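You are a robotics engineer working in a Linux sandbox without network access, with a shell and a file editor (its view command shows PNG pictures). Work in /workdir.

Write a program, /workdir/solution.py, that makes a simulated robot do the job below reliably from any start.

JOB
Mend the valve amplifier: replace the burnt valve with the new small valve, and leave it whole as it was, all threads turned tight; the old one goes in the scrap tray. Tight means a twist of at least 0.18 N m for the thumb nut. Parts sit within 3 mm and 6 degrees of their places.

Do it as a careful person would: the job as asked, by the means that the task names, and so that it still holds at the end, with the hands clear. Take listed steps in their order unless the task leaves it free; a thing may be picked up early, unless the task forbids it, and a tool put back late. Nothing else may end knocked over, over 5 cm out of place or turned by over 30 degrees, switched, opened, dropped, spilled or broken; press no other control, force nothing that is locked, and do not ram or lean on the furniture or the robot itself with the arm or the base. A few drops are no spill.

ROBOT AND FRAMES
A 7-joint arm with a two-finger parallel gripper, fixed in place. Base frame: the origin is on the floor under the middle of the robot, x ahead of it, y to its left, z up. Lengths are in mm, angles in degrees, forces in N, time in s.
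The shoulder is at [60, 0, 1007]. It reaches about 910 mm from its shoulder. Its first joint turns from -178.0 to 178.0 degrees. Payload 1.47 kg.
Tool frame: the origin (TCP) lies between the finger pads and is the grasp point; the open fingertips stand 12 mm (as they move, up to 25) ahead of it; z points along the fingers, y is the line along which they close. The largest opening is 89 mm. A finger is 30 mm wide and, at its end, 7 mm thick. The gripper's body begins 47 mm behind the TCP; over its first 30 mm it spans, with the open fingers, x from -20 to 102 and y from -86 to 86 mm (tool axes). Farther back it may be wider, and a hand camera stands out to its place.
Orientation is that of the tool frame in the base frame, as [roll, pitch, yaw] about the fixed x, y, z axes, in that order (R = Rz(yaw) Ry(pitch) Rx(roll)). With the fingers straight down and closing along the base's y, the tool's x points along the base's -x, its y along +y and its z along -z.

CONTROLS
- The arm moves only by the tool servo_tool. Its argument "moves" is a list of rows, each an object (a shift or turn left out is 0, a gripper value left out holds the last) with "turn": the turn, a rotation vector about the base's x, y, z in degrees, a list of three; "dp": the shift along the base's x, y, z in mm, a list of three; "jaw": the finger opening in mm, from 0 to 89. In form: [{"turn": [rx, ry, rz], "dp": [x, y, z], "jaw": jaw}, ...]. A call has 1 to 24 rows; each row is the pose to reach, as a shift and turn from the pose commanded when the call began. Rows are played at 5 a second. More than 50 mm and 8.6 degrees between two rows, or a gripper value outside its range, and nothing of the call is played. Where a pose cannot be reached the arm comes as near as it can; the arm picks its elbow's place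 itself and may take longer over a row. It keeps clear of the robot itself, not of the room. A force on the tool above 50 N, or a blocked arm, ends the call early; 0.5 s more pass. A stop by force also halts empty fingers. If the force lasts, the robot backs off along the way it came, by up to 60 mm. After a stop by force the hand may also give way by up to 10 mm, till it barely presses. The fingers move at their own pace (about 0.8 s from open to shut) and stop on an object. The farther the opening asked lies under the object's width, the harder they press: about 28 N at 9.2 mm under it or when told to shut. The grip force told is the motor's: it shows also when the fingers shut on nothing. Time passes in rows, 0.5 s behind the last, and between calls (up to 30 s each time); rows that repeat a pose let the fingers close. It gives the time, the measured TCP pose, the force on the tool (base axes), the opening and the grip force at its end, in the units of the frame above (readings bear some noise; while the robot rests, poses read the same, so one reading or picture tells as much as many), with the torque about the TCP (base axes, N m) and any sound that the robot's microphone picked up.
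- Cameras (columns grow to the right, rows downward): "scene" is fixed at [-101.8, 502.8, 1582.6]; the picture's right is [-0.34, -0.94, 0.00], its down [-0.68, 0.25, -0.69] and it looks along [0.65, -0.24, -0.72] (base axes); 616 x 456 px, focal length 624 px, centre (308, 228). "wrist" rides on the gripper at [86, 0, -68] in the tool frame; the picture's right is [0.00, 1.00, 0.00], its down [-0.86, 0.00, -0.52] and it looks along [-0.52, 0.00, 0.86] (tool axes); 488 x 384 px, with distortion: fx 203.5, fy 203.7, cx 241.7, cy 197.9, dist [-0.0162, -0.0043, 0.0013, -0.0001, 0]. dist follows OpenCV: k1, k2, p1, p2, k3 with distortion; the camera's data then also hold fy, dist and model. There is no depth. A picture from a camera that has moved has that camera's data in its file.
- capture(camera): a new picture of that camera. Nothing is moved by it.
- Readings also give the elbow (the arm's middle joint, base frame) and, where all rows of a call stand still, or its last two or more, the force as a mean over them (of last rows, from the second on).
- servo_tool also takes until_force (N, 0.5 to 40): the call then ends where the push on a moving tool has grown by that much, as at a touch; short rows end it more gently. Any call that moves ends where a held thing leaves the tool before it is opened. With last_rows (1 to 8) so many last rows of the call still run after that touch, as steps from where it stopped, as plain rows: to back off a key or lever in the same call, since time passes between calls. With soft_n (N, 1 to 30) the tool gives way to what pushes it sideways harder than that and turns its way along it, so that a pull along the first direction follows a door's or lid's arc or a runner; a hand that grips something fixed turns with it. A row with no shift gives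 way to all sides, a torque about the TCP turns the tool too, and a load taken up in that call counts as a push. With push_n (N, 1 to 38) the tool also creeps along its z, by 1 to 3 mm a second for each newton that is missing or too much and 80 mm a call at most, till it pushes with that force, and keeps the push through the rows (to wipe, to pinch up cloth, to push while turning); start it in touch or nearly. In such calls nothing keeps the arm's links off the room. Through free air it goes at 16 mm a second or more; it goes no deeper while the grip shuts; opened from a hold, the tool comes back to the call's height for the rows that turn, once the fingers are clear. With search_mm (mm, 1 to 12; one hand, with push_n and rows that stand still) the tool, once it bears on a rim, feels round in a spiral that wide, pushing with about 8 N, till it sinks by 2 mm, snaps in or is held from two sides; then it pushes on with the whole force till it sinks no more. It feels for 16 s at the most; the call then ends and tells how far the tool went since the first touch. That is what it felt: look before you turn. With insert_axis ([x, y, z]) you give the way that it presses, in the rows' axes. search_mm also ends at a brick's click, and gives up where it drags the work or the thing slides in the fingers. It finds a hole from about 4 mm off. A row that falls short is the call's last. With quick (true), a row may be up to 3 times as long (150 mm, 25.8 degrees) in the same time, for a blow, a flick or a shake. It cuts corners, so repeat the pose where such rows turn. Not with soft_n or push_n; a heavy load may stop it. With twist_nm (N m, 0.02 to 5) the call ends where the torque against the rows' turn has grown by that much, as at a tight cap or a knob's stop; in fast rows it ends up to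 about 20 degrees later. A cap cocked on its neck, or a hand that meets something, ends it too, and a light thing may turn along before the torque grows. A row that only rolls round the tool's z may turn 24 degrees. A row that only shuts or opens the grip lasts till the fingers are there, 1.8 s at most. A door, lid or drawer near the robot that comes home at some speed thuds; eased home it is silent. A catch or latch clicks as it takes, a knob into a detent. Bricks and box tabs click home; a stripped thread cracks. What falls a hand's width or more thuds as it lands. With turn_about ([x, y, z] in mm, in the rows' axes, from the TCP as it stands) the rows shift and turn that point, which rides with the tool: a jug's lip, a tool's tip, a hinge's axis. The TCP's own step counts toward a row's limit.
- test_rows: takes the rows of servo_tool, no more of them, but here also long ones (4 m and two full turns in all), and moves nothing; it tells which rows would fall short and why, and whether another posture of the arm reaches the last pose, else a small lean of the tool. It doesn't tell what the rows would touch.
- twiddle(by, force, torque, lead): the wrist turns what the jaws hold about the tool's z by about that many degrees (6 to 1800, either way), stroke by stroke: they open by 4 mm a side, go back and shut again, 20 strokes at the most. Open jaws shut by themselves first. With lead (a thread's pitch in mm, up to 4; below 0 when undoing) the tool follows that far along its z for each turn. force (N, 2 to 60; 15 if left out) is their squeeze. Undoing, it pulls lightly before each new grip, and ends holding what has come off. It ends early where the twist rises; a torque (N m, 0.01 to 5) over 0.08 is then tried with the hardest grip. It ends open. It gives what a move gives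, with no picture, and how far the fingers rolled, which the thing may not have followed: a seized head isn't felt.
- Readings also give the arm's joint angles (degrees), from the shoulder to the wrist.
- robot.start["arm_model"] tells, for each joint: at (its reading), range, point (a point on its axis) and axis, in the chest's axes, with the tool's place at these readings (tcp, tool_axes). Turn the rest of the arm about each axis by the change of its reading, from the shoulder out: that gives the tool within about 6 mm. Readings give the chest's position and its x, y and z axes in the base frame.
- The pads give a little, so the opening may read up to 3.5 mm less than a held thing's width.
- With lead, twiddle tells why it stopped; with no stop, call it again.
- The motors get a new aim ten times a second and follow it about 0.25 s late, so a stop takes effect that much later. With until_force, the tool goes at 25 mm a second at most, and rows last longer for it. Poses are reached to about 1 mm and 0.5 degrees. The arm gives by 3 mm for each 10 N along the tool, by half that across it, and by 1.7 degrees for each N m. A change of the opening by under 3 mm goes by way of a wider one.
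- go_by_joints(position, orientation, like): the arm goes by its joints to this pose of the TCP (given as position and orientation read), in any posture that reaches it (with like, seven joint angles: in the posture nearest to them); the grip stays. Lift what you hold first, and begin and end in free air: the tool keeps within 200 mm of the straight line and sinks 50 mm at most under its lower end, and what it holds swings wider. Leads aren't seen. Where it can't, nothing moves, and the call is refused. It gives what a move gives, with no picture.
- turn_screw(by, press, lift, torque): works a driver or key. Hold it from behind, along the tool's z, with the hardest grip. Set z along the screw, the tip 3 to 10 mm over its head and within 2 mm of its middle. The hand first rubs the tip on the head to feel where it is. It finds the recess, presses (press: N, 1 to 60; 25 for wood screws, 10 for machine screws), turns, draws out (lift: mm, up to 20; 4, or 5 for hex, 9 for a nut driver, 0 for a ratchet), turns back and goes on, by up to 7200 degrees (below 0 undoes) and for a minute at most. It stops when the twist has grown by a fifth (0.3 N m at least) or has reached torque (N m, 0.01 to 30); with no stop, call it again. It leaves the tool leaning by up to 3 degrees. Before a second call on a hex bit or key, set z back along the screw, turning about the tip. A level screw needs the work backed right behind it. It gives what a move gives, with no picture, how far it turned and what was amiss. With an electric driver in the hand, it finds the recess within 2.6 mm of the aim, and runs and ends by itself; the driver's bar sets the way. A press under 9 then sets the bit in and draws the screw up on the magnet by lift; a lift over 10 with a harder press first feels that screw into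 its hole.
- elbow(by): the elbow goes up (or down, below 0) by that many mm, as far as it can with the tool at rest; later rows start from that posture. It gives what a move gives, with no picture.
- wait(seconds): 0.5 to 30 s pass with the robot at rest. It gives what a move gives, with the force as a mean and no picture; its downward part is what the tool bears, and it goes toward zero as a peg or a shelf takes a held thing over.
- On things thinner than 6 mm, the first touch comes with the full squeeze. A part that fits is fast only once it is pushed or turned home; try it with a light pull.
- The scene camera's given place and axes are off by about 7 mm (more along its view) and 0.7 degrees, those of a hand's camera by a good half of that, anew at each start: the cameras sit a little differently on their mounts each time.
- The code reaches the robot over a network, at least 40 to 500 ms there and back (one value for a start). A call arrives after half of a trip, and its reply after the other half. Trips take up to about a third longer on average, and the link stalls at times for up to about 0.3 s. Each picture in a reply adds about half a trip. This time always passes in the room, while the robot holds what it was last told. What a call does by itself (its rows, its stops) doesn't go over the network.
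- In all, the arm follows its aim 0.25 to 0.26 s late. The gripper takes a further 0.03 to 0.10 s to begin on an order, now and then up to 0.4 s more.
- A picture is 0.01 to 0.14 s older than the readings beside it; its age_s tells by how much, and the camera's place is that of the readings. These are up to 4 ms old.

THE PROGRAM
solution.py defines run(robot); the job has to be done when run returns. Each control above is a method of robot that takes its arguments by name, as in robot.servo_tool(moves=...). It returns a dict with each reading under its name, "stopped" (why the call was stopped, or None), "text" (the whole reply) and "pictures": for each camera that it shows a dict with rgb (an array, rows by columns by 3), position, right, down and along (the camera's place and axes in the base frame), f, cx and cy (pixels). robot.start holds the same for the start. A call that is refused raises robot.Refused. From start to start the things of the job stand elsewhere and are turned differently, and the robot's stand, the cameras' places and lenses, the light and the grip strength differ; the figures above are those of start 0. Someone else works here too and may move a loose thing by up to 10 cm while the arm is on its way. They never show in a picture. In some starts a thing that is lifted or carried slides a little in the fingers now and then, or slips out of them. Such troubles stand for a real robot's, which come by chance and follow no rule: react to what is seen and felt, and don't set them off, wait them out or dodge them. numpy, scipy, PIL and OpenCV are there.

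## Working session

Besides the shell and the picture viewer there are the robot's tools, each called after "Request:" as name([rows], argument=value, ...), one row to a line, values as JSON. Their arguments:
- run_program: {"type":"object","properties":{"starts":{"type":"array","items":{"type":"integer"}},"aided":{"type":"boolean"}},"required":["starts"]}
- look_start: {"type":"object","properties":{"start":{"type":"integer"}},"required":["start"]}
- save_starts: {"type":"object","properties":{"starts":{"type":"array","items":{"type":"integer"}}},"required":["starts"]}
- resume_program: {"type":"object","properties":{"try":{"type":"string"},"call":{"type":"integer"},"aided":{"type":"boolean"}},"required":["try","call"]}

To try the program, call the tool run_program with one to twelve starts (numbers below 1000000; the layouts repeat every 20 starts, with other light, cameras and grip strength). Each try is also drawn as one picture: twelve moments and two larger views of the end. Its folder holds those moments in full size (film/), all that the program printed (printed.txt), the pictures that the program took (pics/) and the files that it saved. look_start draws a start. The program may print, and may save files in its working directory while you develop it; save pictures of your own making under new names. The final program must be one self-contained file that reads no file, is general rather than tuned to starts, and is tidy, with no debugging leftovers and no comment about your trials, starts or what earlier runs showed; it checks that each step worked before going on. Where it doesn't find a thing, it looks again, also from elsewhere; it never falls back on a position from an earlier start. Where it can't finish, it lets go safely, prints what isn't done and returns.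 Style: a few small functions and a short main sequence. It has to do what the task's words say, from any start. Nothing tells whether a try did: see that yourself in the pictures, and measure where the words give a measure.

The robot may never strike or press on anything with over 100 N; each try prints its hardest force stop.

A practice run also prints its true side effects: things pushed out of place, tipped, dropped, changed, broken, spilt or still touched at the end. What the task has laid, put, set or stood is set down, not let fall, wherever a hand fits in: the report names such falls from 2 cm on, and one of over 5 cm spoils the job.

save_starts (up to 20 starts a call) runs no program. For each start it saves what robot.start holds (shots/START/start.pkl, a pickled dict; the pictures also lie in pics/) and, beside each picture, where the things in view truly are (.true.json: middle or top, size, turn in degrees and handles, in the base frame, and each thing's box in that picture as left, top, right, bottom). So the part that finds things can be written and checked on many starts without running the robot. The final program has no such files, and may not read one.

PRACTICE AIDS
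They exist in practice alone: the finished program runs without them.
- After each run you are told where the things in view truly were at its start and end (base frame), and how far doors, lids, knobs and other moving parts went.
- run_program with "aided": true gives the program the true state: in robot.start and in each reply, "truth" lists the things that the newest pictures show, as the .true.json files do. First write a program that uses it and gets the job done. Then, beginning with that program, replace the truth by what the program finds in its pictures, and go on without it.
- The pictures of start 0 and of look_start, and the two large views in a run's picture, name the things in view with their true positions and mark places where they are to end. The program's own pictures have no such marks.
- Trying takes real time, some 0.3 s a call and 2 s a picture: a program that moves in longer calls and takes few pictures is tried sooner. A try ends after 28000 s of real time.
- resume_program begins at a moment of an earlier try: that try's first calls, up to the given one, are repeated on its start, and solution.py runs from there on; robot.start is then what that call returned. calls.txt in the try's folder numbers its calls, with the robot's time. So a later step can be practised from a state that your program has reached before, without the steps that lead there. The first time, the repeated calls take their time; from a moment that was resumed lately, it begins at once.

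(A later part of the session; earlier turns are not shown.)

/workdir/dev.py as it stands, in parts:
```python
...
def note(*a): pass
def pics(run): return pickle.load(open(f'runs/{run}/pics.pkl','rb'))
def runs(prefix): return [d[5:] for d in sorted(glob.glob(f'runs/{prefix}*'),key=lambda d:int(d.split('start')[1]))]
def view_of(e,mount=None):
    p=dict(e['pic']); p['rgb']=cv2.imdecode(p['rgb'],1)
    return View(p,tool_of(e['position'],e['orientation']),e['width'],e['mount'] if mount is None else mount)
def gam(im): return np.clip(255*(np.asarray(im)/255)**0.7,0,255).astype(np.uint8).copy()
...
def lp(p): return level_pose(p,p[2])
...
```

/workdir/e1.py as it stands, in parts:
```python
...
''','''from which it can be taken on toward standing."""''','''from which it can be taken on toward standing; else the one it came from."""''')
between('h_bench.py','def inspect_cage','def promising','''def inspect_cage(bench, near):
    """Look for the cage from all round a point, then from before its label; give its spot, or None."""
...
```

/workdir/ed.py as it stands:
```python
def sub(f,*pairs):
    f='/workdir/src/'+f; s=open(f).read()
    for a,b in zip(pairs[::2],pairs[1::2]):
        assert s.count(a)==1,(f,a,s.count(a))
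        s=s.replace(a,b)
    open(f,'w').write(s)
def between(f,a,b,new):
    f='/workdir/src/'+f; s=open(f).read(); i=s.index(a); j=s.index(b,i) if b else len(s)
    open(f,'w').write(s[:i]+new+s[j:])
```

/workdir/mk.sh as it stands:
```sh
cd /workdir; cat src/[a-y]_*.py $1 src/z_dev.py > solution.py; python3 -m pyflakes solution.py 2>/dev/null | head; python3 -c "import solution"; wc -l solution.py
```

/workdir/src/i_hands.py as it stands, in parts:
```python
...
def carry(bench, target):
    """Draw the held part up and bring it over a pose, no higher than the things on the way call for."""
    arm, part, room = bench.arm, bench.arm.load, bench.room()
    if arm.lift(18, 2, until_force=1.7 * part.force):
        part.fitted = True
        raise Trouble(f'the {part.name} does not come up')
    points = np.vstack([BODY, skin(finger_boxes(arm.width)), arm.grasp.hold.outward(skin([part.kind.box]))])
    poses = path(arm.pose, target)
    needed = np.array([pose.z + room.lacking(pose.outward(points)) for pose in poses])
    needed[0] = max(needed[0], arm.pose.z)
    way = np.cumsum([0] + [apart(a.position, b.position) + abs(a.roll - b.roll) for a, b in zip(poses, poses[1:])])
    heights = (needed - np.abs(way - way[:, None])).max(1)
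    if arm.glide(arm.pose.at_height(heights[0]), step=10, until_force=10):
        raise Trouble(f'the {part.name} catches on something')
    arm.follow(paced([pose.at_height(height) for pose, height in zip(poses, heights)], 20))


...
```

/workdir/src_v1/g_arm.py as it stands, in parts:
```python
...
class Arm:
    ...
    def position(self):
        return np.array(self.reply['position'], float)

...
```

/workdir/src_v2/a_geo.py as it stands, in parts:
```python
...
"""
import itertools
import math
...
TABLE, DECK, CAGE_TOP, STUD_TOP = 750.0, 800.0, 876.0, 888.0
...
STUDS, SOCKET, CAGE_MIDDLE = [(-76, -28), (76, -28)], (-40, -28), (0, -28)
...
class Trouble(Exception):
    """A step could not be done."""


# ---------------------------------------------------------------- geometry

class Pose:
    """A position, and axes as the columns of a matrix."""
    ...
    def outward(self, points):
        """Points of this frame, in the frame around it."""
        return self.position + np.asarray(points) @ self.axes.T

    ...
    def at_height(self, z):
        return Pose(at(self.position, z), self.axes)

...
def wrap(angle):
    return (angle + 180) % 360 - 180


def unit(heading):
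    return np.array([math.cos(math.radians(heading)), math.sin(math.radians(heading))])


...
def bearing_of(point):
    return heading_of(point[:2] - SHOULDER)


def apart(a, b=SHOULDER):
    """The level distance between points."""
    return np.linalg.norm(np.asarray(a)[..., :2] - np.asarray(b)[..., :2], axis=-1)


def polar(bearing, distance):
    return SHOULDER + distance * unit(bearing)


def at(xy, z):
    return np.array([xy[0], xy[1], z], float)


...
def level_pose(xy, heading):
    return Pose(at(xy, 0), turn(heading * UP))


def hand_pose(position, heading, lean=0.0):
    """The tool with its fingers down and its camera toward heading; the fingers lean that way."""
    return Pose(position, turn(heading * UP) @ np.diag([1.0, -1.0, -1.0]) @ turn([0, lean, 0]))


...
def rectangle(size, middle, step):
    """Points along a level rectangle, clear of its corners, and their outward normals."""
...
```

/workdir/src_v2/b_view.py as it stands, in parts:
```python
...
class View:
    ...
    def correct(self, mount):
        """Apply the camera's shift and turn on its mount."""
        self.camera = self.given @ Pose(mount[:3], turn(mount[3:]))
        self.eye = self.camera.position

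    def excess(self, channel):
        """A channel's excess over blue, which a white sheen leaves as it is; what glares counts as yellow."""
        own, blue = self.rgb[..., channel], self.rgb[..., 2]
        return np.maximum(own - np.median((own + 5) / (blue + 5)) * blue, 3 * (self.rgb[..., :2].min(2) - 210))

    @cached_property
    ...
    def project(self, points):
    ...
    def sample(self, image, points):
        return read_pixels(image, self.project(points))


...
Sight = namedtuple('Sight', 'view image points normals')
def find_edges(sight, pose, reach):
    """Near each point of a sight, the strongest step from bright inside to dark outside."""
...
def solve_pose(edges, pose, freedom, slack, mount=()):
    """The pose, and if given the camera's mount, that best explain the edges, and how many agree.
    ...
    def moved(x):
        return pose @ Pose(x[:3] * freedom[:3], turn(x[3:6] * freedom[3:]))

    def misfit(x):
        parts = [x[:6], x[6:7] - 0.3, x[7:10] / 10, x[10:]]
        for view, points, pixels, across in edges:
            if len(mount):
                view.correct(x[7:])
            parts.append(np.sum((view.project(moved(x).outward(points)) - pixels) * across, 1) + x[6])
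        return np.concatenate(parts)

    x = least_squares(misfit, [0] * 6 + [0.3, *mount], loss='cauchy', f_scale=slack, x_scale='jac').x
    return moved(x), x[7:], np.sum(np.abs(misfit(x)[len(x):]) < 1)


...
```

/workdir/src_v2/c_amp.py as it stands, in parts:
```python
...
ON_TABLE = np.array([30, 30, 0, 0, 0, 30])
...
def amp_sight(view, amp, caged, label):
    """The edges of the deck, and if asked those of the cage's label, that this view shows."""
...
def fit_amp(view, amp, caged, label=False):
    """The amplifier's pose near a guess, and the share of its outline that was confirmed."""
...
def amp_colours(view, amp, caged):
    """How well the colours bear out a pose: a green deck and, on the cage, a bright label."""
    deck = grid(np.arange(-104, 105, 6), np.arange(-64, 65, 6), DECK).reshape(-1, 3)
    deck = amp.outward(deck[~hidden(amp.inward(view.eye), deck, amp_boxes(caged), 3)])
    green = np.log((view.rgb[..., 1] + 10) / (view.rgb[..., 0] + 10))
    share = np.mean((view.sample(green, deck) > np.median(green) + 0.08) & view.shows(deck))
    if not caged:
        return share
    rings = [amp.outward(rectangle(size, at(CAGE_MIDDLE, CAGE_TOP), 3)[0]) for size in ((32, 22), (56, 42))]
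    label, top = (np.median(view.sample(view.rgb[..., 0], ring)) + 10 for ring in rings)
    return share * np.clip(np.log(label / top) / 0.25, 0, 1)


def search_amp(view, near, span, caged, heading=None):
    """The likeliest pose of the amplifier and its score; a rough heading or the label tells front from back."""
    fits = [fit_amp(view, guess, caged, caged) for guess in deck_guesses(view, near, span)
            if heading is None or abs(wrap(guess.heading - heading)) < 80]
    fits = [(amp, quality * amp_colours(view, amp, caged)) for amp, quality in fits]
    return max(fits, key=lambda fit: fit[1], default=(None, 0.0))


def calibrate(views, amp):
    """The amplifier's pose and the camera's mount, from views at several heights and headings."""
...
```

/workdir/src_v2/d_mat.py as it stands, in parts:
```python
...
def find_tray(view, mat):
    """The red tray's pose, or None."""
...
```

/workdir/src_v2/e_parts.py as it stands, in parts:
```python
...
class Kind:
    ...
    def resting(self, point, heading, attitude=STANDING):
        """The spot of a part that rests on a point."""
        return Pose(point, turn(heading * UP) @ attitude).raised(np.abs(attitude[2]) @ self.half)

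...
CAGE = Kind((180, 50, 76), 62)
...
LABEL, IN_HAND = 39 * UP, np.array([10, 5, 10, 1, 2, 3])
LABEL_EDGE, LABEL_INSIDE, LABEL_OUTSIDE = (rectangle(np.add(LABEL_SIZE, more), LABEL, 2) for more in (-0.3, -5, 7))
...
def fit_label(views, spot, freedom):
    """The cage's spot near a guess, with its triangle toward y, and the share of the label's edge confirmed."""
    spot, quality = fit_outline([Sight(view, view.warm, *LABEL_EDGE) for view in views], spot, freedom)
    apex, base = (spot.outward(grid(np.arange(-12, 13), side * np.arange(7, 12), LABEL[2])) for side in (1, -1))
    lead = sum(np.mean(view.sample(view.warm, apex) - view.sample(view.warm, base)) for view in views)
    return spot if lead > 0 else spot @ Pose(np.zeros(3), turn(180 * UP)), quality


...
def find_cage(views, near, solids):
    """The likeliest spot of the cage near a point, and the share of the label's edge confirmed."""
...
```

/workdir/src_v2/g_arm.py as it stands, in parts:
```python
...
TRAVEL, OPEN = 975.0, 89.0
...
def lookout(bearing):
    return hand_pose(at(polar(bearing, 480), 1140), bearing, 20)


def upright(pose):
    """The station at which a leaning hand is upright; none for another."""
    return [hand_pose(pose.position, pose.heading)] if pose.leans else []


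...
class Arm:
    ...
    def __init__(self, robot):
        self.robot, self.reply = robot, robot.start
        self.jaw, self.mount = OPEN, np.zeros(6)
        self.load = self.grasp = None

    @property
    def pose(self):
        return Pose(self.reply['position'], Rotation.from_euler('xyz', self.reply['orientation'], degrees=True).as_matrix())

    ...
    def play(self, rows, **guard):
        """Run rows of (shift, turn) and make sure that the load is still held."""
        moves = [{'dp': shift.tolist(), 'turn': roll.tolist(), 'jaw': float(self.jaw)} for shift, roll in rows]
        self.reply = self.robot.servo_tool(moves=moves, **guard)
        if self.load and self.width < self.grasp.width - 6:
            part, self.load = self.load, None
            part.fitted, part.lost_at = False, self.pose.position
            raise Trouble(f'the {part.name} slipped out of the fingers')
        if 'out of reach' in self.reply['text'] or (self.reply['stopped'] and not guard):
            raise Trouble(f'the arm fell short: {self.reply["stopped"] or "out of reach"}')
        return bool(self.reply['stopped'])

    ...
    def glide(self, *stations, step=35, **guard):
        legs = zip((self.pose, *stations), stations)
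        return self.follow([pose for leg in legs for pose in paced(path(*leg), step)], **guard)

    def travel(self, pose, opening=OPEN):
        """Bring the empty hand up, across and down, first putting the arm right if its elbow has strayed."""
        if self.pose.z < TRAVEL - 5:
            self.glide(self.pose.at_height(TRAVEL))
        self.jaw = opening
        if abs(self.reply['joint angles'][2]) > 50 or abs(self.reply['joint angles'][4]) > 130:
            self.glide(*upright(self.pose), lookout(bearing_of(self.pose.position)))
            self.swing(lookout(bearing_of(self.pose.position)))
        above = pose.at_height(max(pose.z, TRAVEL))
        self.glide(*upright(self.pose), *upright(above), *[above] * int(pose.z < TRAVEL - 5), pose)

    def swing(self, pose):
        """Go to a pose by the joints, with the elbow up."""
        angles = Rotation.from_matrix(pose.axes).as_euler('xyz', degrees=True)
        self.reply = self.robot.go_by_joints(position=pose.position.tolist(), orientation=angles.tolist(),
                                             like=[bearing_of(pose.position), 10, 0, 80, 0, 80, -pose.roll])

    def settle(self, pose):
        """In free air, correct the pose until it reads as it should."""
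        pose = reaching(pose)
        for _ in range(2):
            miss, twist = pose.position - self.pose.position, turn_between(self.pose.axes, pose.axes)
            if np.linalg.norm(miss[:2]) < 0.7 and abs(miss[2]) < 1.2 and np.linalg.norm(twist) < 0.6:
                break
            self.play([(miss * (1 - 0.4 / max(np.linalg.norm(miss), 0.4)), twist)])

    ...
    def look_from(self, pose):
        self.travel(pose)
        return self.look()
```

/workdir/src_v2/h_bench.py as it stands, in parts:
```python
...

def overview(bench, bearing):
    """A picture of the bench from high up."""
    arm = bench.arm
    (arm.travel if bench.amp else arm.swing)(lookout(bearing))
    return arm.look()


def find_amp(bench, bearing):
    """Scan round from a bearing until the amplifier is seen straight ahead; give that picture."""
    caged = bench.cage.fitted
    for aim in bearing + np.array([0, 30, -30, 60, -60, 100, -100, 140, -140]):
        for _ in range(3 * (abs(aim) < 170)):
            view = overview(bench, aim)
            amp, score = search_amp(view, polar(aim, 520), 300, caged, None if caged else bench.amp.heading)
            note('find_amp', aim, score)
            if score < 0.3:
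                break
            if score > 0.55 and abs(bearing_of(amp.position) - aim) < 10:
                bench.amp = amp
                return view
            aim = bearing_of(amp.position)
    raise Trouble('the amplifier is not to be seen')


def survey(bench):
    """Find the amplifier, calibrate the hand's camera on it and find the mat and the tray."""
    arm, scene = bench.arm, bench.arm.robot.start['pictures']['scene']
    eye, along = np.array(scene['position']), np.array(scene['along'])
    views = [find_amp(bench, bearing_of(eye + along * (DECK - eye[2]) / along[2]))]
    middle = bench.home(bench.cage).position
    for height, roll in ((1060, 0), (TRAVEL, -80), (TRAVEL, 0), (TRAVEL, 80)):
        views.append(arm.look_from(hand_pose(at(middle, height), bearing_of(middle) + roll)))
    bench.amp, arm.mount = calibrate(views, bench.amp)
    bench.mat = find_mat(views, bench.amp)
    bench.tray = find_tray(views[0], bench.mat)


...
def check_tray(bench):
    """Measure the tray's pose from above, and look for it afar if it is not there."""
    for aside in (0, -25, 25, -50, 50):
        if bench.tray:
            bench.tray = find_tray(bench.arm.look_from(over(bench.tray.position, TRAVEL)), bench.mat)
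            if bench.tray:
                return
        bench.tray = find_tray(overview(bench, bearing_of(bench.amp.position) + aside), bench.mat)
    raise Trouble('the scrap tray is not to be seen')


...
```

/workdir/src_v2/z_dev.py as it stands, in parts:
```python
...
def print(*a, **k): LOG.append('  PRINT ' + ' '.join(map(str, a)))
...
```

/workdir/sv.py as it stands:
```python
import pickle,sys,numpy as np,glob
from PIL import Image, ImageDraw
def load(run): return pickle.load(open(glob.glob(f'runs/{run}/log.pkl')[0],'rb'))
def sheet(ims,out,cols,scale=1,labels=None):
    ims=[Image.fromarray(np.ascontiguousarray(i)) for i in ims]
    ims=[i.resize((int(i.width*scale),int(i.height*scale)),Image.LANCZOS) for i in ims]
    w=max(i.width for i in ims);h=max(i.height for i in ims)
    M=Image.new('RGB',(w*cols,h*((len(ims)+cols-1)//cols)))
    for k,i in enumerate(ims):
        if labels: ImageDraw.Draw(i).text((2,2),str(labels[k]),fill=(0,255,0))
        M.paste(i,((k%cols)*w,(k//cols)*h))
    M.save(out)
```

View /workdir/view/w4a.png

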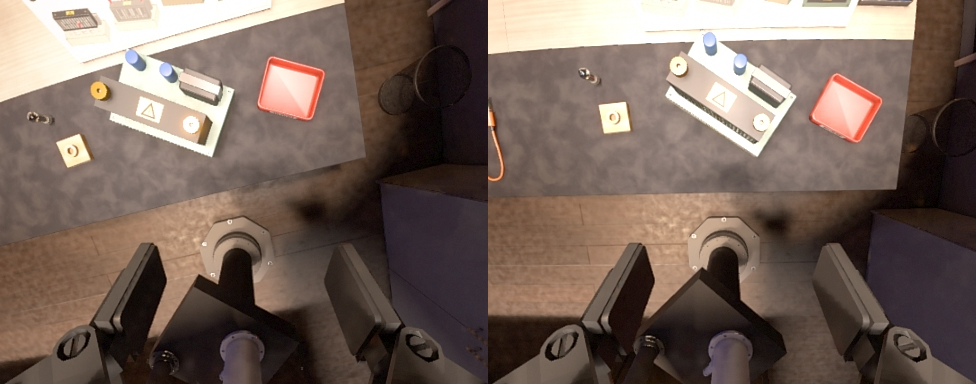

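View /workdir/view/w4b.png

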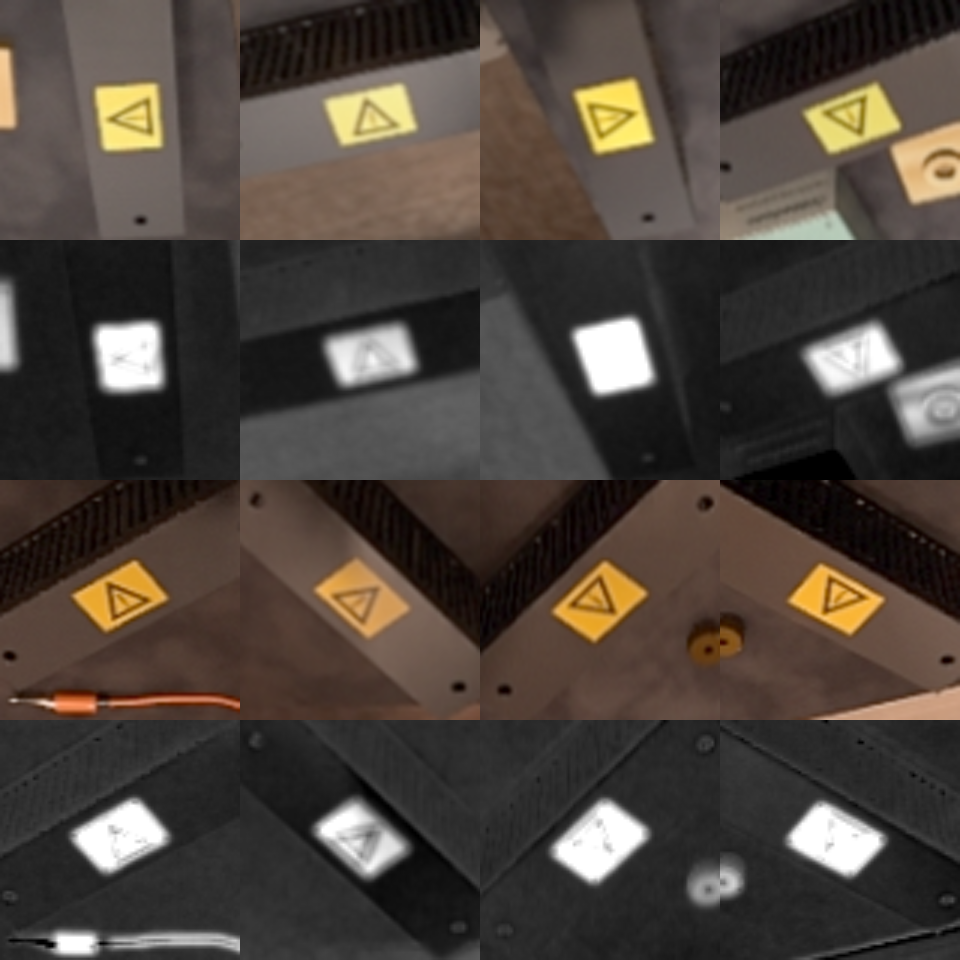

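```bash
cd /workdir && cat > w5.py <<'E'
from dev import *
np.set_printoptions(precision=2)
for run in runs('036'):
    P=pics(run); ks=[k for k,e in enumerate(P) if 'inspect_cage' in e['where']][:4]
    if not ks: continue
    T=[t for k in ks for t in P[k]['truth'] if 'cage' in t['name']][0]
    V=[view_of(P[k]) for k in ks]
    g=CAGE.resting(at(T['centre'],750),T['yaw'])
    fr=np.array([20,20,1,1,1,20])
    spot,q=fit_label(V,g,fr)
    print(run[4:],'mount',P[ks[0]]['mount'],f'q {q:.2f} err',spot.position-T['centre'],'age',[P[k]['pic'].get('age_s') for k in ks])
    out=[]
    for v in V:
        s,q=fit_label([v],g,np.array([20,20,.01,.01,.01,20])); out.append(f'{(s.position-T["centre"])[:2]} {q:.2f}')
    print('     ',*out)
E
python3 w5.py; grep -B2 -A1 "inspect_cage.*PIC" runs/036_start49/log.txt | head -16 | cut -c1-160
```

```text
start41 mount [ 3.8  -2.82 -6.44 -0.3  -0.2  -0.25] q 0.64 err [-1.06  1.38 -0.09] age [0.046, 0.047, 0.02, 0.03]
      [-1.28  1.1 ] 0.68 [-0.05  0.35] 0.77 [-1.94  1.44] 0.62 [ 0.03 -0.48] 0.77
start42 mount [ 0.97  0.88  6.58  0.13  0.14 -0.28] q 1.00 err [0.43 0.83 0.3 ] age [0.022, 0.021, 0.036, 0.018]
      [-0.07  0.18] 1.00 [-0.46  0.13] 1.00 [-0.36 -0.29] 1.00 [0.42 0.27] 1.00
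start44 mount [-2.41 -3.78  1.73 -0.23  0.02 -0.11] q 0.97 err [ 0.31 -1.44 -0.53] age [0.023, 0.021, 0.02, 0.029]
      [ 0.3  -1.12] 1.00 [ 0.88 -0.99] 1.00 [ 0.26 -0.12] 0.98 [-0.23  0.05] 1.00
start45 mount [ 0.74 -0.29  5.71 -0.03 -0.67  0.15] q 1.00 err [-0.36  0.84 -0.28] age [0.053, 0.041, 0.027, 0.025]
      [-0.16  0.5 ] 1.00 [-0.68  1.28] 1.00 [-1.    0.56] 1.00 [-0.46  0.27] 1.00
start48 mount [ 2.19 -3.33  2.47 -0.45 -0.29 -0.57] q 1.00 err [ 0.6  -0.4   0.71] age [0.045, 0.034, 0.046, 0.02]
      [ 0.   -0.15] 1.00 [-0.   -0.88] 1.00 [ 0.68 -0.81] 1.00 [1.17 0.05] 1.00
start49 mount [-4.65  3.22  3.28  0.07  1.46 -2.66] q 0.47 err [2.62 1.76 0.63] age [0.116, 0.106, 0.1, 0.109]
      [-3.32 -3.73] 0.98 [ 5.   -3.82] 1.00 [5.95 4.46] 1.00 [-1.88  5.95] 0.98
start50 mount [ 3.04 -3.27 -3.91 -0.07  0.41 -0.24] q 1.00 err [ 0.01  0.47 -0.45] age [0.044, 0.049, 0.03, 0.045]
      [0.17 0.11] 1.00 [0.45 0.87] 1.00 [0.25 0.76] 1.00 [-0.62  0.84] 0.98
start51 mount [ 0.38 -1.24  3.91 -0.12  0.67 -0.38] q 0.86 err [ 2.43  0.07 -0.34] age [0.02, 0.023, 0.026, 0.013]
      [ 0.17 -0.69] 0.82 [0.45 0.09] 1.00 [ 1.01 -0.57] 1.00 [-0.28  1.01] 0.91
start52 mount [-0.55  5.1   2.04  0.21  0.22  0.06] q 0.99 err [ 0.29  0.61 -0.54] age [0.053, 0.05, 0.044, 0.031]
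      [ 0.18 -1.21] 0.95 [ 0.72 -0.08] 1.00 [ 0.75 -0.07] 1.00 [ 0.25 -0.38] 0.98
start58 mount [ 1.18 -1.52  1.42 -0.08  0.16  0.14] q 1.00 err [ 0.93  0.81 -0.05] age [0.044, 0.032, 0.04, 0.042]
      [0.07 0.12] 1.00 [0.03 0.17] 1.00 [-0.18 -0.02] 1.00 [-0.31  0.37] 1.00
  # amp [0.68 0.02 0.00] 0.08 1.00
397 fit>press_home>upright_grasp>plan_grasp>locate>inspect_cage>views_around>look_from>travel>glide t815 [287.0 339.0 1001.0] F[1.10 1.10 0.60] T0.02 w88.7 J[-3
398 fit>press_home>upright_grasp>plan_grasp>locate>inspect_cage>views_around>look_from>look PIC 48 amplifier[439 403 819 -53 0] cage[222 435 788 -51 0] valve[41
399 fit>press_home>upright_grasp>plan_grasp>locate>inspect_cage>views_around>look_from>travel>glide t820 [328.2 400.1 1139.9] F[0.50 0.50 -0.10] T-0.02 w88.7 J[
400 fit>press_home>upright_grasp>plan_grasp>locate>inspect_cage>views_around>look_from>travel>swing t822 [327.3 398.6 1139.7] F[-0.10 -0.10 0.10] T-0.01 w88.7 J
401 fit>press_home>upright_grasp>plan_grasp>locate>inspect_cage>views_around>look_from>travel>glide t824 [328.5 483.1 1000.8] F[0.30 0.60 1.00] T0.0 w88.7 J[54 
402 fit>press_home>upright_grasp>plan_grasp>locate>inspect_cage>views_around>look_from>look PIC 49 amplifier[439 403 819 -53 0] cage[222 435 788 -51 0] valve[41
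403 fit>press_home>upright_grasp>plan_grasp>locate>inspect_cage>views_around>look_from>travel>glide t828 [173.9 538.2 999.2] F[-0.10 0.40 0.90] T0.0 w88.7 J[57 
404 fit>press_home>upright_grasp>plan_grasp>locate>inspect_cage>views_around>look_from>look PIC 50 amplifier[439 403 819 -53 0] cage[222 435 788 -51 0] valve[44
405 fit>press_home>upright_grasp>plan_grasp>locate>inspect_cage>views_around>look_from>travel>glide t831 [113.1 407.4 1000.6] F[0.70 0.30 -0.10] T0.04 w88.7 J[5
406 fit>press_home>upright_grasp>plan_grasp>locate>inspect_cage>views_around>look_from>look PIC 51 amplifier[439 403 819 -53 0] cage[222 435 788 -51 0] valve[41
  # cage [223.1 434.8 788.0] [224.5 436.8 788.6] 132.7 [0.00 -0.03 1.00] 0.47
407 fit>press_home>upright_grasp>plan_grasp>locate>inspect_cage>views_around>look_from>travel>glide t839 [250.5 403.9 998.1] F[-0.20 -0.30 -0.60] T0.01 w88.7 J[
408 fit>press_home>upright_grasp>plan_grasp>locate>inspect_cage>views_around>look_from>travel>glide t843 [343.7 403.1 1002.3] F[0.10 0.10 0.40] T-0.03 w88.7 J[3
409 fit>press_home>upright_grasp>plan_grasp>locate>inspect_cage>views_around>look_from>look PIC 52 amplifier[439 403 819 -53 0] cage[222 435 788 -51 0] valve[41
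410 fit>press_home>upright_grasp>plan_grasp>locate>inspect_cage>views_around>look_from>travel>glide t847 [389.6 542.1 999.6] F[-0.50 -0.20 -0.40] T0.06 w88.7 J[
```

```bash
cd /workdir && cat > w6.py <<'E'
from dev import *
np.set_printoptions(precision=1)
run='036_start41'
P=pics(run); ks=[k for k,e in enumerate(P) if 'inspect_cage' in e['where']][:4]
T=[t for k in ks for t in P[k]['truth'] if 'cage' in t['name']][0]
g=CAGE.resting(at(T['centre'],750),T['yaw'])
for k in ks[:2]:
    v=view_of(P[k]); pts=LABEL+np.array([(x,12,0) for x in np.arange(14,27,1.)])
    print(v.sample(v.warm,g.outward(pts)),np.linalg.norm(np.diff(v.project(g.outward(pts)),axis=0)[0]))
    print(v.sample(v.rgb,g.outward(pts)).T.round())
    _,p,px,ac=find_edges(Sight(v,v.warm,*LABEL_EDGE),g,3)
    print(len(p),len(LABEL_EDGE[0]),np.sum((px-v.project(g.outward(p)))*ac,1))
P=pics('036_start49'); V=[view_of(e,np.zeros(6)) for e in P if 'survey' in e['where']][-5:]
amp=level_pose((438,403),-55)
for v in V:
    own,q=search_amp(v,amp.position,21,True,amp.heading); print(own.position,own.heading,round(q,2))
cv2.imwrite('view/w6.png',np.vstack([np.hstack([gam(v.rgb) for v in V[1:3]]),np.hstack([gam(v.rgb) for v in V[3:5]])])[...,::-1])
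E
python3 w6.py; head -16 runs/036_start49/log.txt | grep -v PIC | cut -c1-170
```

```text
[164.  163.2 163.3 154.3 134.7 108.2  91.4  81.5  56.7  29.9  13.3   3.5   0.2] 0.6166110679836602
[[218. 217. 217. 217. 215. 210. 166. 109.  76.  56.  55.  54.  54.]
 [137. 137. 136. 138. 141. 142. 109.  64.  42.  32.  35.  36.  37.]
 [ 29.  30.  29.  34.  44.  56.  41.  15.  10.  14.  23.  28.  29.]]
66 66 [ 1.5  1.2  1.2  1.2 -0.2 -0.2 -0.5 -0.5 -0.5 -0.5 -0.5  1.2 -0.7 -0.7  1.7  1.5 -0.5 -0.5 -0.5 -0.5  1.5  1.5  1.5  1.7  1.5  1.5  1.2  1.2  1.2  1.2 -0.5  1.2 -0.7  1.   0.7  0.7  0.7  1.   1.
  1.   1.   1.   1.   1.   1.  -0.7 -0.7  1.2  1.   1.2  1.2  1.2  1.2  1.2  1.2  1.2  1.2  1.2  1.2  1.2  1.2  1.2  1.2  1.2  1.   1. ]
[ 80.4  79.3  76.6  67.   54.5  39.   30.9  22.7   8.9  -3.6  -9.7 -13.1 -13.9] 0.6034469698408754
[[194. 194. 194. 192. 189. 171. 138. 109.  96.  92.  91.  89.  89.]
 [128. 127. 128. 129. 130. 119.  94.  73.  67.  67.  68.  68.  68.]
 [ 62.  62.  64.  68.  74.  72.  58.  47.  48.  52.  55.  56.  56.]]
66 66 [ 0.7  0.7  0.7  0.7  0.7 -1.  -1.  -1.   1.   1.   1.   1.   1.   1.2 -0.7 -0.7 -0.7 -0.7 -0.5 -0.2  1.   1.2  1.5  1.5  1.5  1.2  1.  -0.5 -0.5  1.   1.   1.2  1.2  1.2  1.2  1.2  1.2  1.2 -0.2
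 -0.5  1.2  1.5 -0.5 -0.2  1.5  1.5  1.7  1.   1.2  1.2  1.2  1.5  1.5  1.5  1.2  1.2  1.2  1.2  1.2  1.2  1.2  1.2  1.   1.   1.   1. ]
[440.  407.8   0. ] -54.64816850383628 1.0
[442.2 405.7   0. ] -55.27989038664835 1.0
[441.9 400.7   0. ] -55.386476498010104 1.0
[442.2 405.6   0. ] -55.54612036483727 0.99
[437.3 407.    0. ] -55.25881105546133 1.0
1 make_ready>survey>find_amp>overview>swing t3 [464.5 259.2 1140.1] F[-0.40 -0.10 0.10] T0.0 w89.0 J[31 -14 0 110 0 64 0] 
  # find_amp 32.7 0.98
3 make_ready>survey>find_amp>overview>swing t5 [388.7 349.3 1139.8] F[-0.20 -0.60 0.70] T0.0 w89.0 J[45 -14 1 110 0 64 0] 
  # find_amp 46.7 1.00
5 make_ready>survey>look_from>travel>glide t9 [419.4 392.2 1061.0] F[0.70 0.30 -0.10] T-0.02 w89.0 J[44 10 2 88 0 80 0] 
7 make_ready>survey>look_from>travel>glide t12 [415.3 390.1 973.0] F[-0.30 -0.10 -0.20] T0.03 w89.0 J[49 11 -1 102 0 67 80] 
9 make_ready>survey>look_from>travel>glide t16 [417.7 392.5 976.1] F[0.50 -0.20 -0.30] T-0.06 w89.0 J[42 11 5 101 -1 67 0] 
11 make_ready>survey>look_from>travel>glide t20 [417.4 391.5 974.8] F[0.80 -0.20 -0.10] T0.01 w89.0 J[35 11 13 101 -2 67 -78] 
13 make_ready>upright_grasp>plan_grasp>locate>places_to_look>sweep>look_from>travel>glide t41 [611.7 298.6 999.6] F[0.20 0.00 0.10] T-0.03 w89.0 J[34 20 -7 88 3 58 -1] 
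```

View /workdir/view/w6.png

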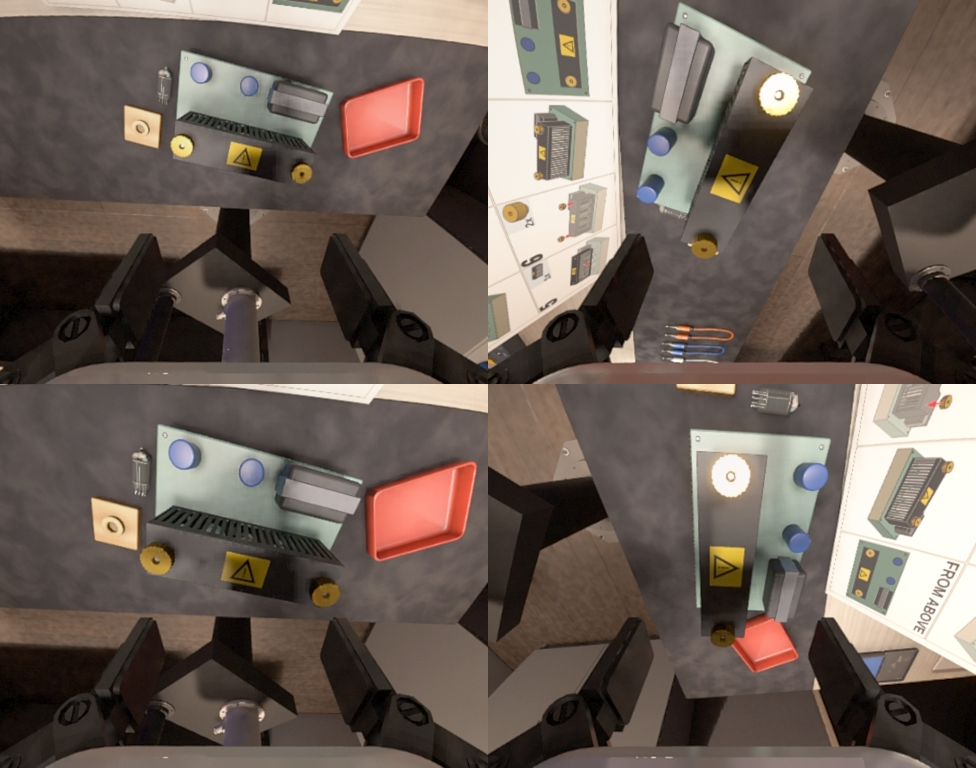

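```bash
cd /workdir && cat > w7.py <<'E'
from dev import *
np.set_printoptions(precision=2)
P=pics('036_start49'); views=[view_of(e,np.zeros(6)) for e in P if 'survey' in e['where']][-5:]
amp=search_amp(views[0],np.array([440,405]),30,True)[0]
mount = np.zeros(6)
for least in (0.25, 0.45):
    fits = [(view, *search_amp(view, amp.position, 21, True, amp.heading)) for view in views]
    print([round(q,2) for *_,q in fits])
    fits = [(view, own) for view, own, quality in fits if quality > least]
    for slack in (3, 0.5):
        edges = [find_edges(amp_sight(view, own, True, True), own, 3) for view, own in fits]
        amp, mount, good = solve_pose(edges, amp, ON_TABLE, slack, mount)
        print(amp.position,amp.heading,mount,good,sum(len(e[1]) for e in edges))
        fits = [(view, amp) for view, _ in fits]
    for view in views:
        view.correct(mount)
print(P[6]['mount'],P[6]['amp'])
for v in views:
    s=amp_sight(v,amp,True,True); _,p,px,ac=find_edges(s,amp,3); r=np.sum((px-v.project(amp.outward(p)))*ac,1)
    lab=p[:,2]>810
    print(len(s.points),len(p),'deck',r[~lab].mean().round(2),r[~lab].std().round(2),'label',r[lab].mean().round(2),r[lab].std().round(2))
E
python3 w7.py; sed -n 1,30p runs/036_start49/calls.txt | head -14 | tr '\n' ';'
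```

```text
[np.float64(1.0), np.float64(1.0), np.float64(1.0), np.float64(0.99), np.float64(1.0)]
[438.55 404.56   0.  ] -52.53483642953437 [-4.37  3.2   3.27  0.07  1.34 -2.36] 517 517
[438.47 404.66   0.  ] -52.21497357126711 [-4.62  3.23  3.29  0.07  1.45 -2.64] 514 514
[np.float64(1.0), np.float64(1.0), np.float64(1.0), np.float64(0.98), np.float64(1.0)]
[438.56 404.56   0.  ] -52.57049851445291 [-4.34  3.22  3.32  0.08  1.33 -2.33] 515 515
[438.46 404.66   0.  ] -52.22212840112978 [-4.6   3.22  3.28  0.07  1.45 -2.63] 515 515
[-4.65  3.22  3.28  0.07  1.46 -2.66] (np.float64(438.45100559917785), np.float64(404.6724176910119), -52.189262391798366)
135 134 deck -0.02 0.17 label 0.19 0.26
101 101 deck -0.09 0.14 label 0.09 0.12
92 92 deck -0.1 0.25 label 0.06 0.12
91 89 deck 0.3 0.27 label 0.06 0.2
98 98 deck 0.04 0.16 label 0.02 0.18
1 2.6 s go_by_joints;2 2.7 s capture;3 5.4 s go_by_joints;4 5.5 s capture;5 8.8 s servo_tool;6 8.9 s capture;7 12.5 s servo_tool;8 12.6 s capture;9 16.1 s servo_tool;10 16.3 s capture;11 19.8 s servo_tool;12 19.9 s capture;13 40.7 s servo_tool;14 40.8 s capture;
```

```bash
cd /workdir && python3 - <<'E'
from ed import *
sub('b_view.py',
"""        parts = [x[:6], x[6:7] - 0.3, x[7:10] / 10, x[10:]]
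        for view, points, pixels, across in edges:
            if len(mount):
                view.correct(x[7:])
            parts.append(np.sum((view.project(moved(x).outward(points)) - pixels) * across, 1) + x[6])
        return np.concatenate(parts)

    x = least_squares(misfit, [0] * 6 + [0.3, *mount], loss='cauchy', f_scale=slack, x_scale='jac').x
    return moved(x), x[7:], np.sum(np.abs(misfit(x)[len(x):]) < 1)
""",
"""        parts = []
        for view, points, pixels, across in edges:
            if len(mount):
                view.correct(x[7:])
            parts.append(np.sum((view.project(moved(x).outward(points)) - pixels) * across, 1) + x[6])
        return np.concatenate(parts)

    def cost(x):
        off = misfit(x) / slack
        return np.concatenate([x[:6] / 2, x[6:7] - 0.3, x[7:10] / 5, x[10:] * 3,
                               slack * np.sign(off) * np.sqrt(np.log1p(off ** 2))])

    x = least_squares(cost, [0] * 6 + [0.3, *mount], x_scale='jac').x
    return moved(x), x[7:], np.sum(np.abs(misfit(x)) < 1)
""",
"""        return np.maximum(own - np.median((own + 5) / (blue + 5)) * blue, 3 * (self.rgb[..., :2].min(2) - 210))
""",
"""        excess = np.maximum(own - np.median((own + 5) / (blue + 5)) * blue, 3 * (self.rgb[..., :2].min(2) - 210))
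        return cv2.GaussianBlur(excess, (0, 0), 0.9)
""")
E
cat > w8.py <<'E'
from dev import *
from multiprocessing import Pool
np.set_printoptions(precision=1)
def one(run):
    P=pics(run); views=[view_of(e,np.zeros(6)) for e in P if 'survey' in e['where']][-5:]
    if len(P)<12 or not P[-1]['amp']: return ''
    e=next(e for e in P if e['mat']); T=next(t for x in P for t in x['truth'] if t['name']=='valve amplifier')
    amp,mount=calibrate(views,lp(e['amp']))
    z=np.array([0,-.52,.86]); out=f"{run[:3]}_{run[9:]:>4} old {e['mount'][3:]@z:5.2f} {wrap(e['amp'][2]-T['yaw']):5.1f} new {mount[3:]@z:5.2f} {wrap(amp.heading-T['yaw']):5.1f} {amp.position[:2]-T['centre'][:2]} {mount}"
    ks=[k for k,e in enumerate(P) if 'inspect_cage' in e['where']][:4]
    if ks:
        T=[t for k in ks for t in P[k]['truth'] if 'cage' in t['name']][0]
        spot,q=find_cage([view_of(P[k],mount) for k in ks],np.array(T['centre']),[])
        out+=f' cage {q:.2f} {spot.position-T["centre"]}'
    return out
for r in Pool().map(one,runs('036')+runs('032'),1): print(r)
E
export OMP_NUM_THREADS=1 OPENBLAS_NUM_THREADS=1; time python3 w8.py
```

```text
multiprocessing.pool.RemoteTraceback: 
"""
Traceback (most recent call last):
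  File "/workdir/w8.py", line 12, in one
    T=[t for k in ks for t in P[k]['truth'] if 'cage' in t['name']][0]
      ~~~~~~~~~~~~~~~~~~~~~~~~~~~~~~~~~~~~~~~~~~~~~~~~~~~~~~~~~~~~~^^^
IndexError: list index out of range
"""

The above exception was the direct cause of the following exception:

Traceback (most recent call last):
  File "/workdir/w8.py", line 16, in <module>
    for r in Pool().map(one,runs('036')+runs('032'),1): print(r)
             ~~~~~~~~~~^^^^^^^^^^^^^^^^^^^^^^^^^^^^^^^
IndexError: list index out of range

real	1m26.802s
user	2m51.190s
sys	0m0.351s
```

```bash
cd /workdir && sed -i "s/T=\[t for k in ks for t in P\[k\]\['truth'\] if 'cage' in t\['name'\]\]\[0\]/T=[t for x in P[:ks[-1]+1] for t in x['truth'] if 'cage' in t['name']][-1]/; s/Pool().map(/Pool().imap(/" w8.py; export OMP_NUM_THREADS=1 OPENBLAS_NUM_THREADS=1; time python3 w8.py
```

```text
036_  41 old -0.11  -0.1 new -0.05  -0.2 [-0.1 -0.9] [ 3.8 -2.7 -6.4 -0.3 -0.2 -0.2] cage 0.98 [-0.7  0.  -0.4]
036_  42 old -0.32   0.1 new -0.14  -0.1 [-0.3  0.2] [ 1.2  0.9  6.5  0.1  0.1 -0.1] cage 1.00 [0.4 0.7 0.3]
036_  44 old -0.11  -0.1 new -0.08  -0.2 [ 0.3 -0.5] [-2.4 -3.8  1.7 -0.2  0.  -0.1] cage 1.00 [ 0.7 -1.6 -0.5]
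036_  45 old  0.48  -0.6 new  0.44  -0.6 [-0.8  0.1] [ 0.7 -0.3  5.7 -0.  -0.6  0.1] cage 1.00 [-0.4  0.7 -0.3]
036_  46 old  0.40   0.3 new  0.23   0.5 [-0.4 -0. ] [-0.   5.3  6.8  0.2 -0.1  0.2]
036_  48 old -0.34   0.4 new -0.29   0.3 [ 0.  -0.5] [ 2.1 -3.3  2.5 -0.4 -0.3 -0.5] cage 1.00 [ 0.6 -0.5  0.6]
036_  49 old -3.05   2.8 new -0.45   0.2 [1.  0.7] [-1.4  3.2  3.3  0.1  0.2 -0.4] cage 0.98 [ 2.1  1.3 -1.8]
036_  50 old -0.42  -0.1 new -0.25  -0.3 [-0.2 -0.1] [ 3.2 -3.3 -3.9 -0.1  0.3 -0.1] cage 1.00 [ 0.2  0.5 -0.5]
036_  51 old -0.68   0.8 new -0.59   0.7 [0.5 1.2] [ 0.5 -1.2  3.9 -0.1  0.6 -0.3] cage 1.00 [ 1.7  0.6 -0.5]
036_  52 old -0.06  -0.4 new -0.03  -0.5 [-0.  -0.6] [-0.5  5.   2.   0.2  0.2  0.1] cage 1.00 [ 0.5 -0.6 -0.7]

036_  58 old  0.04   0.3 new  0.02   0.3 [-0.3 -0.3] [ 1.2 -1.5  1.4 -0.1  0.2  0.1] cage 1.00 [ 0.6  0.9 -0.1]
032_   0 old -1.10   0.8 new -0.19  -0.1 [ 0.3 -0.3] [ 0.8 -1.6  1.7  0.3  0.1 -0.2] cage 0.92 [ 0.6 -0.9 -0.8]
032_   1 old -0.23   0.1 new -0.20   0.1 [-1.3  0.3] [ 0.3  0.5 -1.3  0.1  0.3 -0. ] cage 1.00 [-1.6  0.9 -0.8]
032_   3 old  0.30  -0.5 new  0.21  -0.4 [ 0.9 -0.4] [-1.  -1.9 -1.5  0.1  0.1  0.3] cage 1.00 [1.1 0.1 0.5]
032_   6 old  0.23   0.1 new  0.11   0.2 [ 0.8 -0.3] [-1.7  1.1  3.6  0.  -0.1  0.1]
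032_   7 old -0.40   0.8 new -0.06   0.5 [-0.1 -0.8] [ 3.8 -1.4  3.4  0.  -0.3 -0.3] cage 1.00 [-0.  -1.1 -0.7]
032_   8 old -0.36   0.4 new -0.34   0.3 [-0.7 -0.3] [ 1.6  0.8  0.4 -0.3 -0.  -0.4] cage 1.00 [-1.  -1.3 -0. ]
032_   9 old  0.15  -0.4 new  0.06  -0.3 [-0.2 -0.1] [ 0.8 -0.3  3.  -0.1  0.1  0.1] cage 1.00 [-0.7 -0.1 -0.4]
032_  11 old -0.50   0.8 new -0.47   0.8 [0.9 0.3] [ 0.4  4.  -2.3 -0.3  0.4 -0.3] cage 0.56 [ 136.5 -108.4  -67.7]
032_  12 old -0.25  -0.4 new -0.11  -0.5 [ 0.3 -0.1] [ 2.5  0.4 -2.8 -0.3 -0.1 -0.2] cage 0.94 [-1.1  0.1 -0.5]
032_  13 old -0.62   0.3 new -0.28   0.0 [-0.1  1.1] [ 1.2 -3.  -2.8 -0.1  0.3 -0.1] cage 1.00 [-2.1  0.9 -1. ]
032_  16 old -0.23   0.5 new -0.18   0.4 [1.  0.9] [ 1.7  0.7 -7.9 -0.1  0.5  0.1] cage 0.75 [ 3.5 -2.7  0.1]
032_  18 old -0.41   0.6 new -0.24   0.4 [-0.1  0.1] [-2.2  5.4  0.4 -0.   0.1 -0.2] cage 1.00 [ 0.3 -0.5 -0.1]
real	1m28.589s
user	2m52.497s
sys	0m0.202s
```

```bash
cd /workdir && python3 - <<'E'
from ed import *
between('g_arm.py','    def travel(','    def settle(','''    def travel(self, pose, opening=OPEN):
        """Bring the empty hand up, across and down, first putting the arm right if its elbow has strayed."""
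        if self.pose.z < TRAVEL - 5:
            self.glide(self.pose.at_height(TRAVEL))
        self.jaw = opening
        if self.awkward or abs(self.reply['joint angles'][2]) > 30 or abs(self.reply['joint angles'][4]) > 130:
            self.straighten()
        above = pose.at_height(max(pose.z, TRAVEL))
        self.glide(*upright(self.pose), *upright(above), *[above] * int(pose.z < TRAVEL - 5), pose)

    def straighten(self):
        """Rise high over the bench and bring the arm into its plain posture, with the elbow up."""
        bearing = bearing_of(self.pose.position)
        high = lookout(bearing)
        with contextlib.suppress(Shortfall):
            self.glide(*upright(self.pose), hand_pose(at(self.pose.position, high.z), self.pose.heading))
        angles = Rotation.from_matrix(high.axes).as_euler('xyz', degrees=True)
        self.reply = self.robot.go_by_joints(position=high.position.tolist(), orientation=angles.tolist(),
                                             like=[bearing, 10, 0, 80, 0, 80, 0])
        self.awkward = False

''')
sub('g_arm.py',"""        self.load = self.grasp = None
""","""        self.load = self.grasp = None
        self.awkward = True
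""",
"""        if 'out of reach' in self.reply['text'] or (self.reply['stopped'] and not guard):
            raise Trouble(f'the arm fell short: {self.reply["stopped"] or "out of reach"}')
""","""        if 'out of reach' in self.reply['text']:
            self.awkward = True
            raise Shortfall('the arm fell short')
        if self.reply['stopped'] and not guard:
            raise Trouble(f'the arm was stopped: {self.reply["stopped"]}')
""")
sub('a_geo.py','import itertools','import contextlib\nimport itertools','''    """A step could not be done."""
''','''    """A step could not be done."""


class Shortfall(Trouble):
    """The arm could not reach a pose in its present posture."""
''')
sub('i_hands.py',"""        raise Trouble(f'the {part.name} does not come up')
""","""        raise Trouble(f'the {part.name} does not come up')
    if arm.awkward:
        arm.straighten()
""")
between('h_bench.py','def overview','def survey','''def find_amp(bench, bearing):
    """Scan round from a bearing until the amplifier is seen well and about ahead; give that picture."""
    caged = bench.cage.fitted
    for aim in bearing + np.array([0, 30, -30, 60, -60, 100, -100, 140, -140]):
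        for _ in range(2 * (abs(aim) < 160)):
            view = bench.arm.look_from(lookout(aim))
            amp, score = search_amp(view, polar(aim, 520), 300, caged, None if caged else bench.amp.heading)
            note('find_amp', aim, score)
            if score < 0.3:
                break
            if score > 0.55 and abs(bearing_of(amp.position) - aim) < 20:
                bench.amp = amp
                return view
            aim = bearing_of(amp.position)
    raise Trouble('the amplifier is not to be seen')


''')
sub('h_bench.py',"find_tray(overview(bench, bearing_of(bench.amp.position) + aside), bench.mat)","find_tray(bench.arm.look_from(lookout(bearing_of(bench.amp.position) + aside)), bench.mat)",
"""    for height, roll in ((1060, 0), (TRAVEL, -80), (TRAVEL, 0), (TRAVEL, 80)):
        views.append(arm.look_from(hand_pose(at(middle, height), bearing_of(middle) + roll)))
""","""    for height, roll, ahead in ((1060, 0, 0), (TRAVEL, -80, 50), (TRAVEL, 0, -30), (TRAVEL, 80, 50)):
        heading = bearing_of(middle) + roll
        views.append(arm.look_from(hand_pose(at(middle[:2] + ahead * unit(heading), height), heading)))
""")
E
cat > w9.py <<'E'
from dev import *
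from multiprocessing import Pool
def parts(view, amp):
    rings = [amp.outward(rectangle(size, at(CAGE_MIDDLE, CAGE_TOP), 3)[0]) for size in ((32, 22), (56, 42))]
    label, top = (np.median(view.sample(view.rgb[..., 0], ring)) + 10 for ring in rings)
    a,b=(np.median(view.sample(view.golden, ring)) for ring in rings)
    return np.log(label/top), a-b
def one(run):
    P=pics(run); T=next((t for x in P for t in x['truth'] or [] if t['name']=='valve amplifier'),None); out=[]
    if not T: return out
    for e in [e for e in P[:6] if 'survey' in e['where']]:
        v=view_of(e,np.zeros(6)); g=level_pose(T['centre'],T['yaw'])
        a,q=fit_amp(v,g,True,True); b,r=fit_amp(v,level_pose(T['centre'],T['yaw']+180),True,True)
        if q>.5: out.append((*parts(v,a),*parts(v,b),q*amp_colours(v,a,False),r))
    return out
R=np.array(sum(Pool().map(one,[r for k in ('036','035','033','032','031') for r in runs(k)]),[]))
np.set_printoptions(precision=2)
print(len(R)); print(np.percentile(R,[0,1,5,50,95,99,100],axis=0))
E
export OMP_NUM_THREADS=1 OPENBLAS_NUM_THREADS=1; python3 w9.py
```

```text
237
[[ 0.04  0.01 -0.92 -0.02  0.34  0.  ]
 [ 0.16  0.29 -0.37 -0.02  0.36  0.  ]
 [ 0.41  0.41 -0.13 -0.    0.45  0.  ]
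 [ 0.84  0.71  0.11  0.    0.71  0.5 ]
 [ 1.16  0.83  0.44  0.05  0.9   0.66]
 [ 1.33  0.86  0.51  0.37  0.93  0.85]
 [ 1.4   0.89  0.84  0.42  0.97  0.9 ]]
```

```bash
cd /workdir && python3 - <<'E'
from ed import *
sub('c_amp.py',"""    label, top = (np.median(view.sample(view.rgb[..., 0], ring)) + 10 for ring in rings)
    return share * np.clip(np.log(label / top) / 0.25, 0, 1)
""","""    label, top = (np.median(view.sample(view.golden, ring)) for ring in rings)
    return share * np.clip((label - top) / 0.25, 0, 1)
""","a bright label","a yellow label")
E
cat > w9.py <<'E'
from dev import *
from multiprocessing import Pool
def one(run):
    P=pics(run); T=next((t for x in P for t in x['truth'] or [] if t['name']=='valve amplifier'),None); out=[]
    if not T: return out
    for k,e in [(k,e) for k,e in enumerate(P[:6]) if 'find_amp' in e['where']]:
        v=view_of(e,np.zeros(6)); aim=bearing_of(np.array(e['position']))
        a,q=search_amp(v,polar(aim,520),300,True)
        out.append((run,k,round(q,2),round(float(apart(a.position,T['centre']))),round(wrap(a.heading-T['yaw'])),round(aim-bearing_of(np.array(T['centre'])))))
    return out
R=sum(Pool().map(one,[r for k in ('036','035','033','032') for r in runs(k)]),[])
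print(len(R),[r for r in R if r[2]<.8 or r[3]>12 or abs(r[4])>3])
E
export OMP_NUM_THREADS=1 OPENBLAS_NUM_THREADS=1; python3 w9.py; bash mk.sh
```

```text
78 [('036_start48', 0, np.float64(0.67), 2, 0, -23), ('036_start53', 1, np.float64(0.4), 7, 0, 0), ('036_start53', 3, np.float64(0.4), 7, 0, 0), ('036_start53', 4, np.float64(0.0), 327, 124, -43), ('036_start53', 5, np.float64(0.0), 376, 86, 47), ('032_start8', 0, np.float64(0.35), 53, 90, -27)]
1564 solution.py
```

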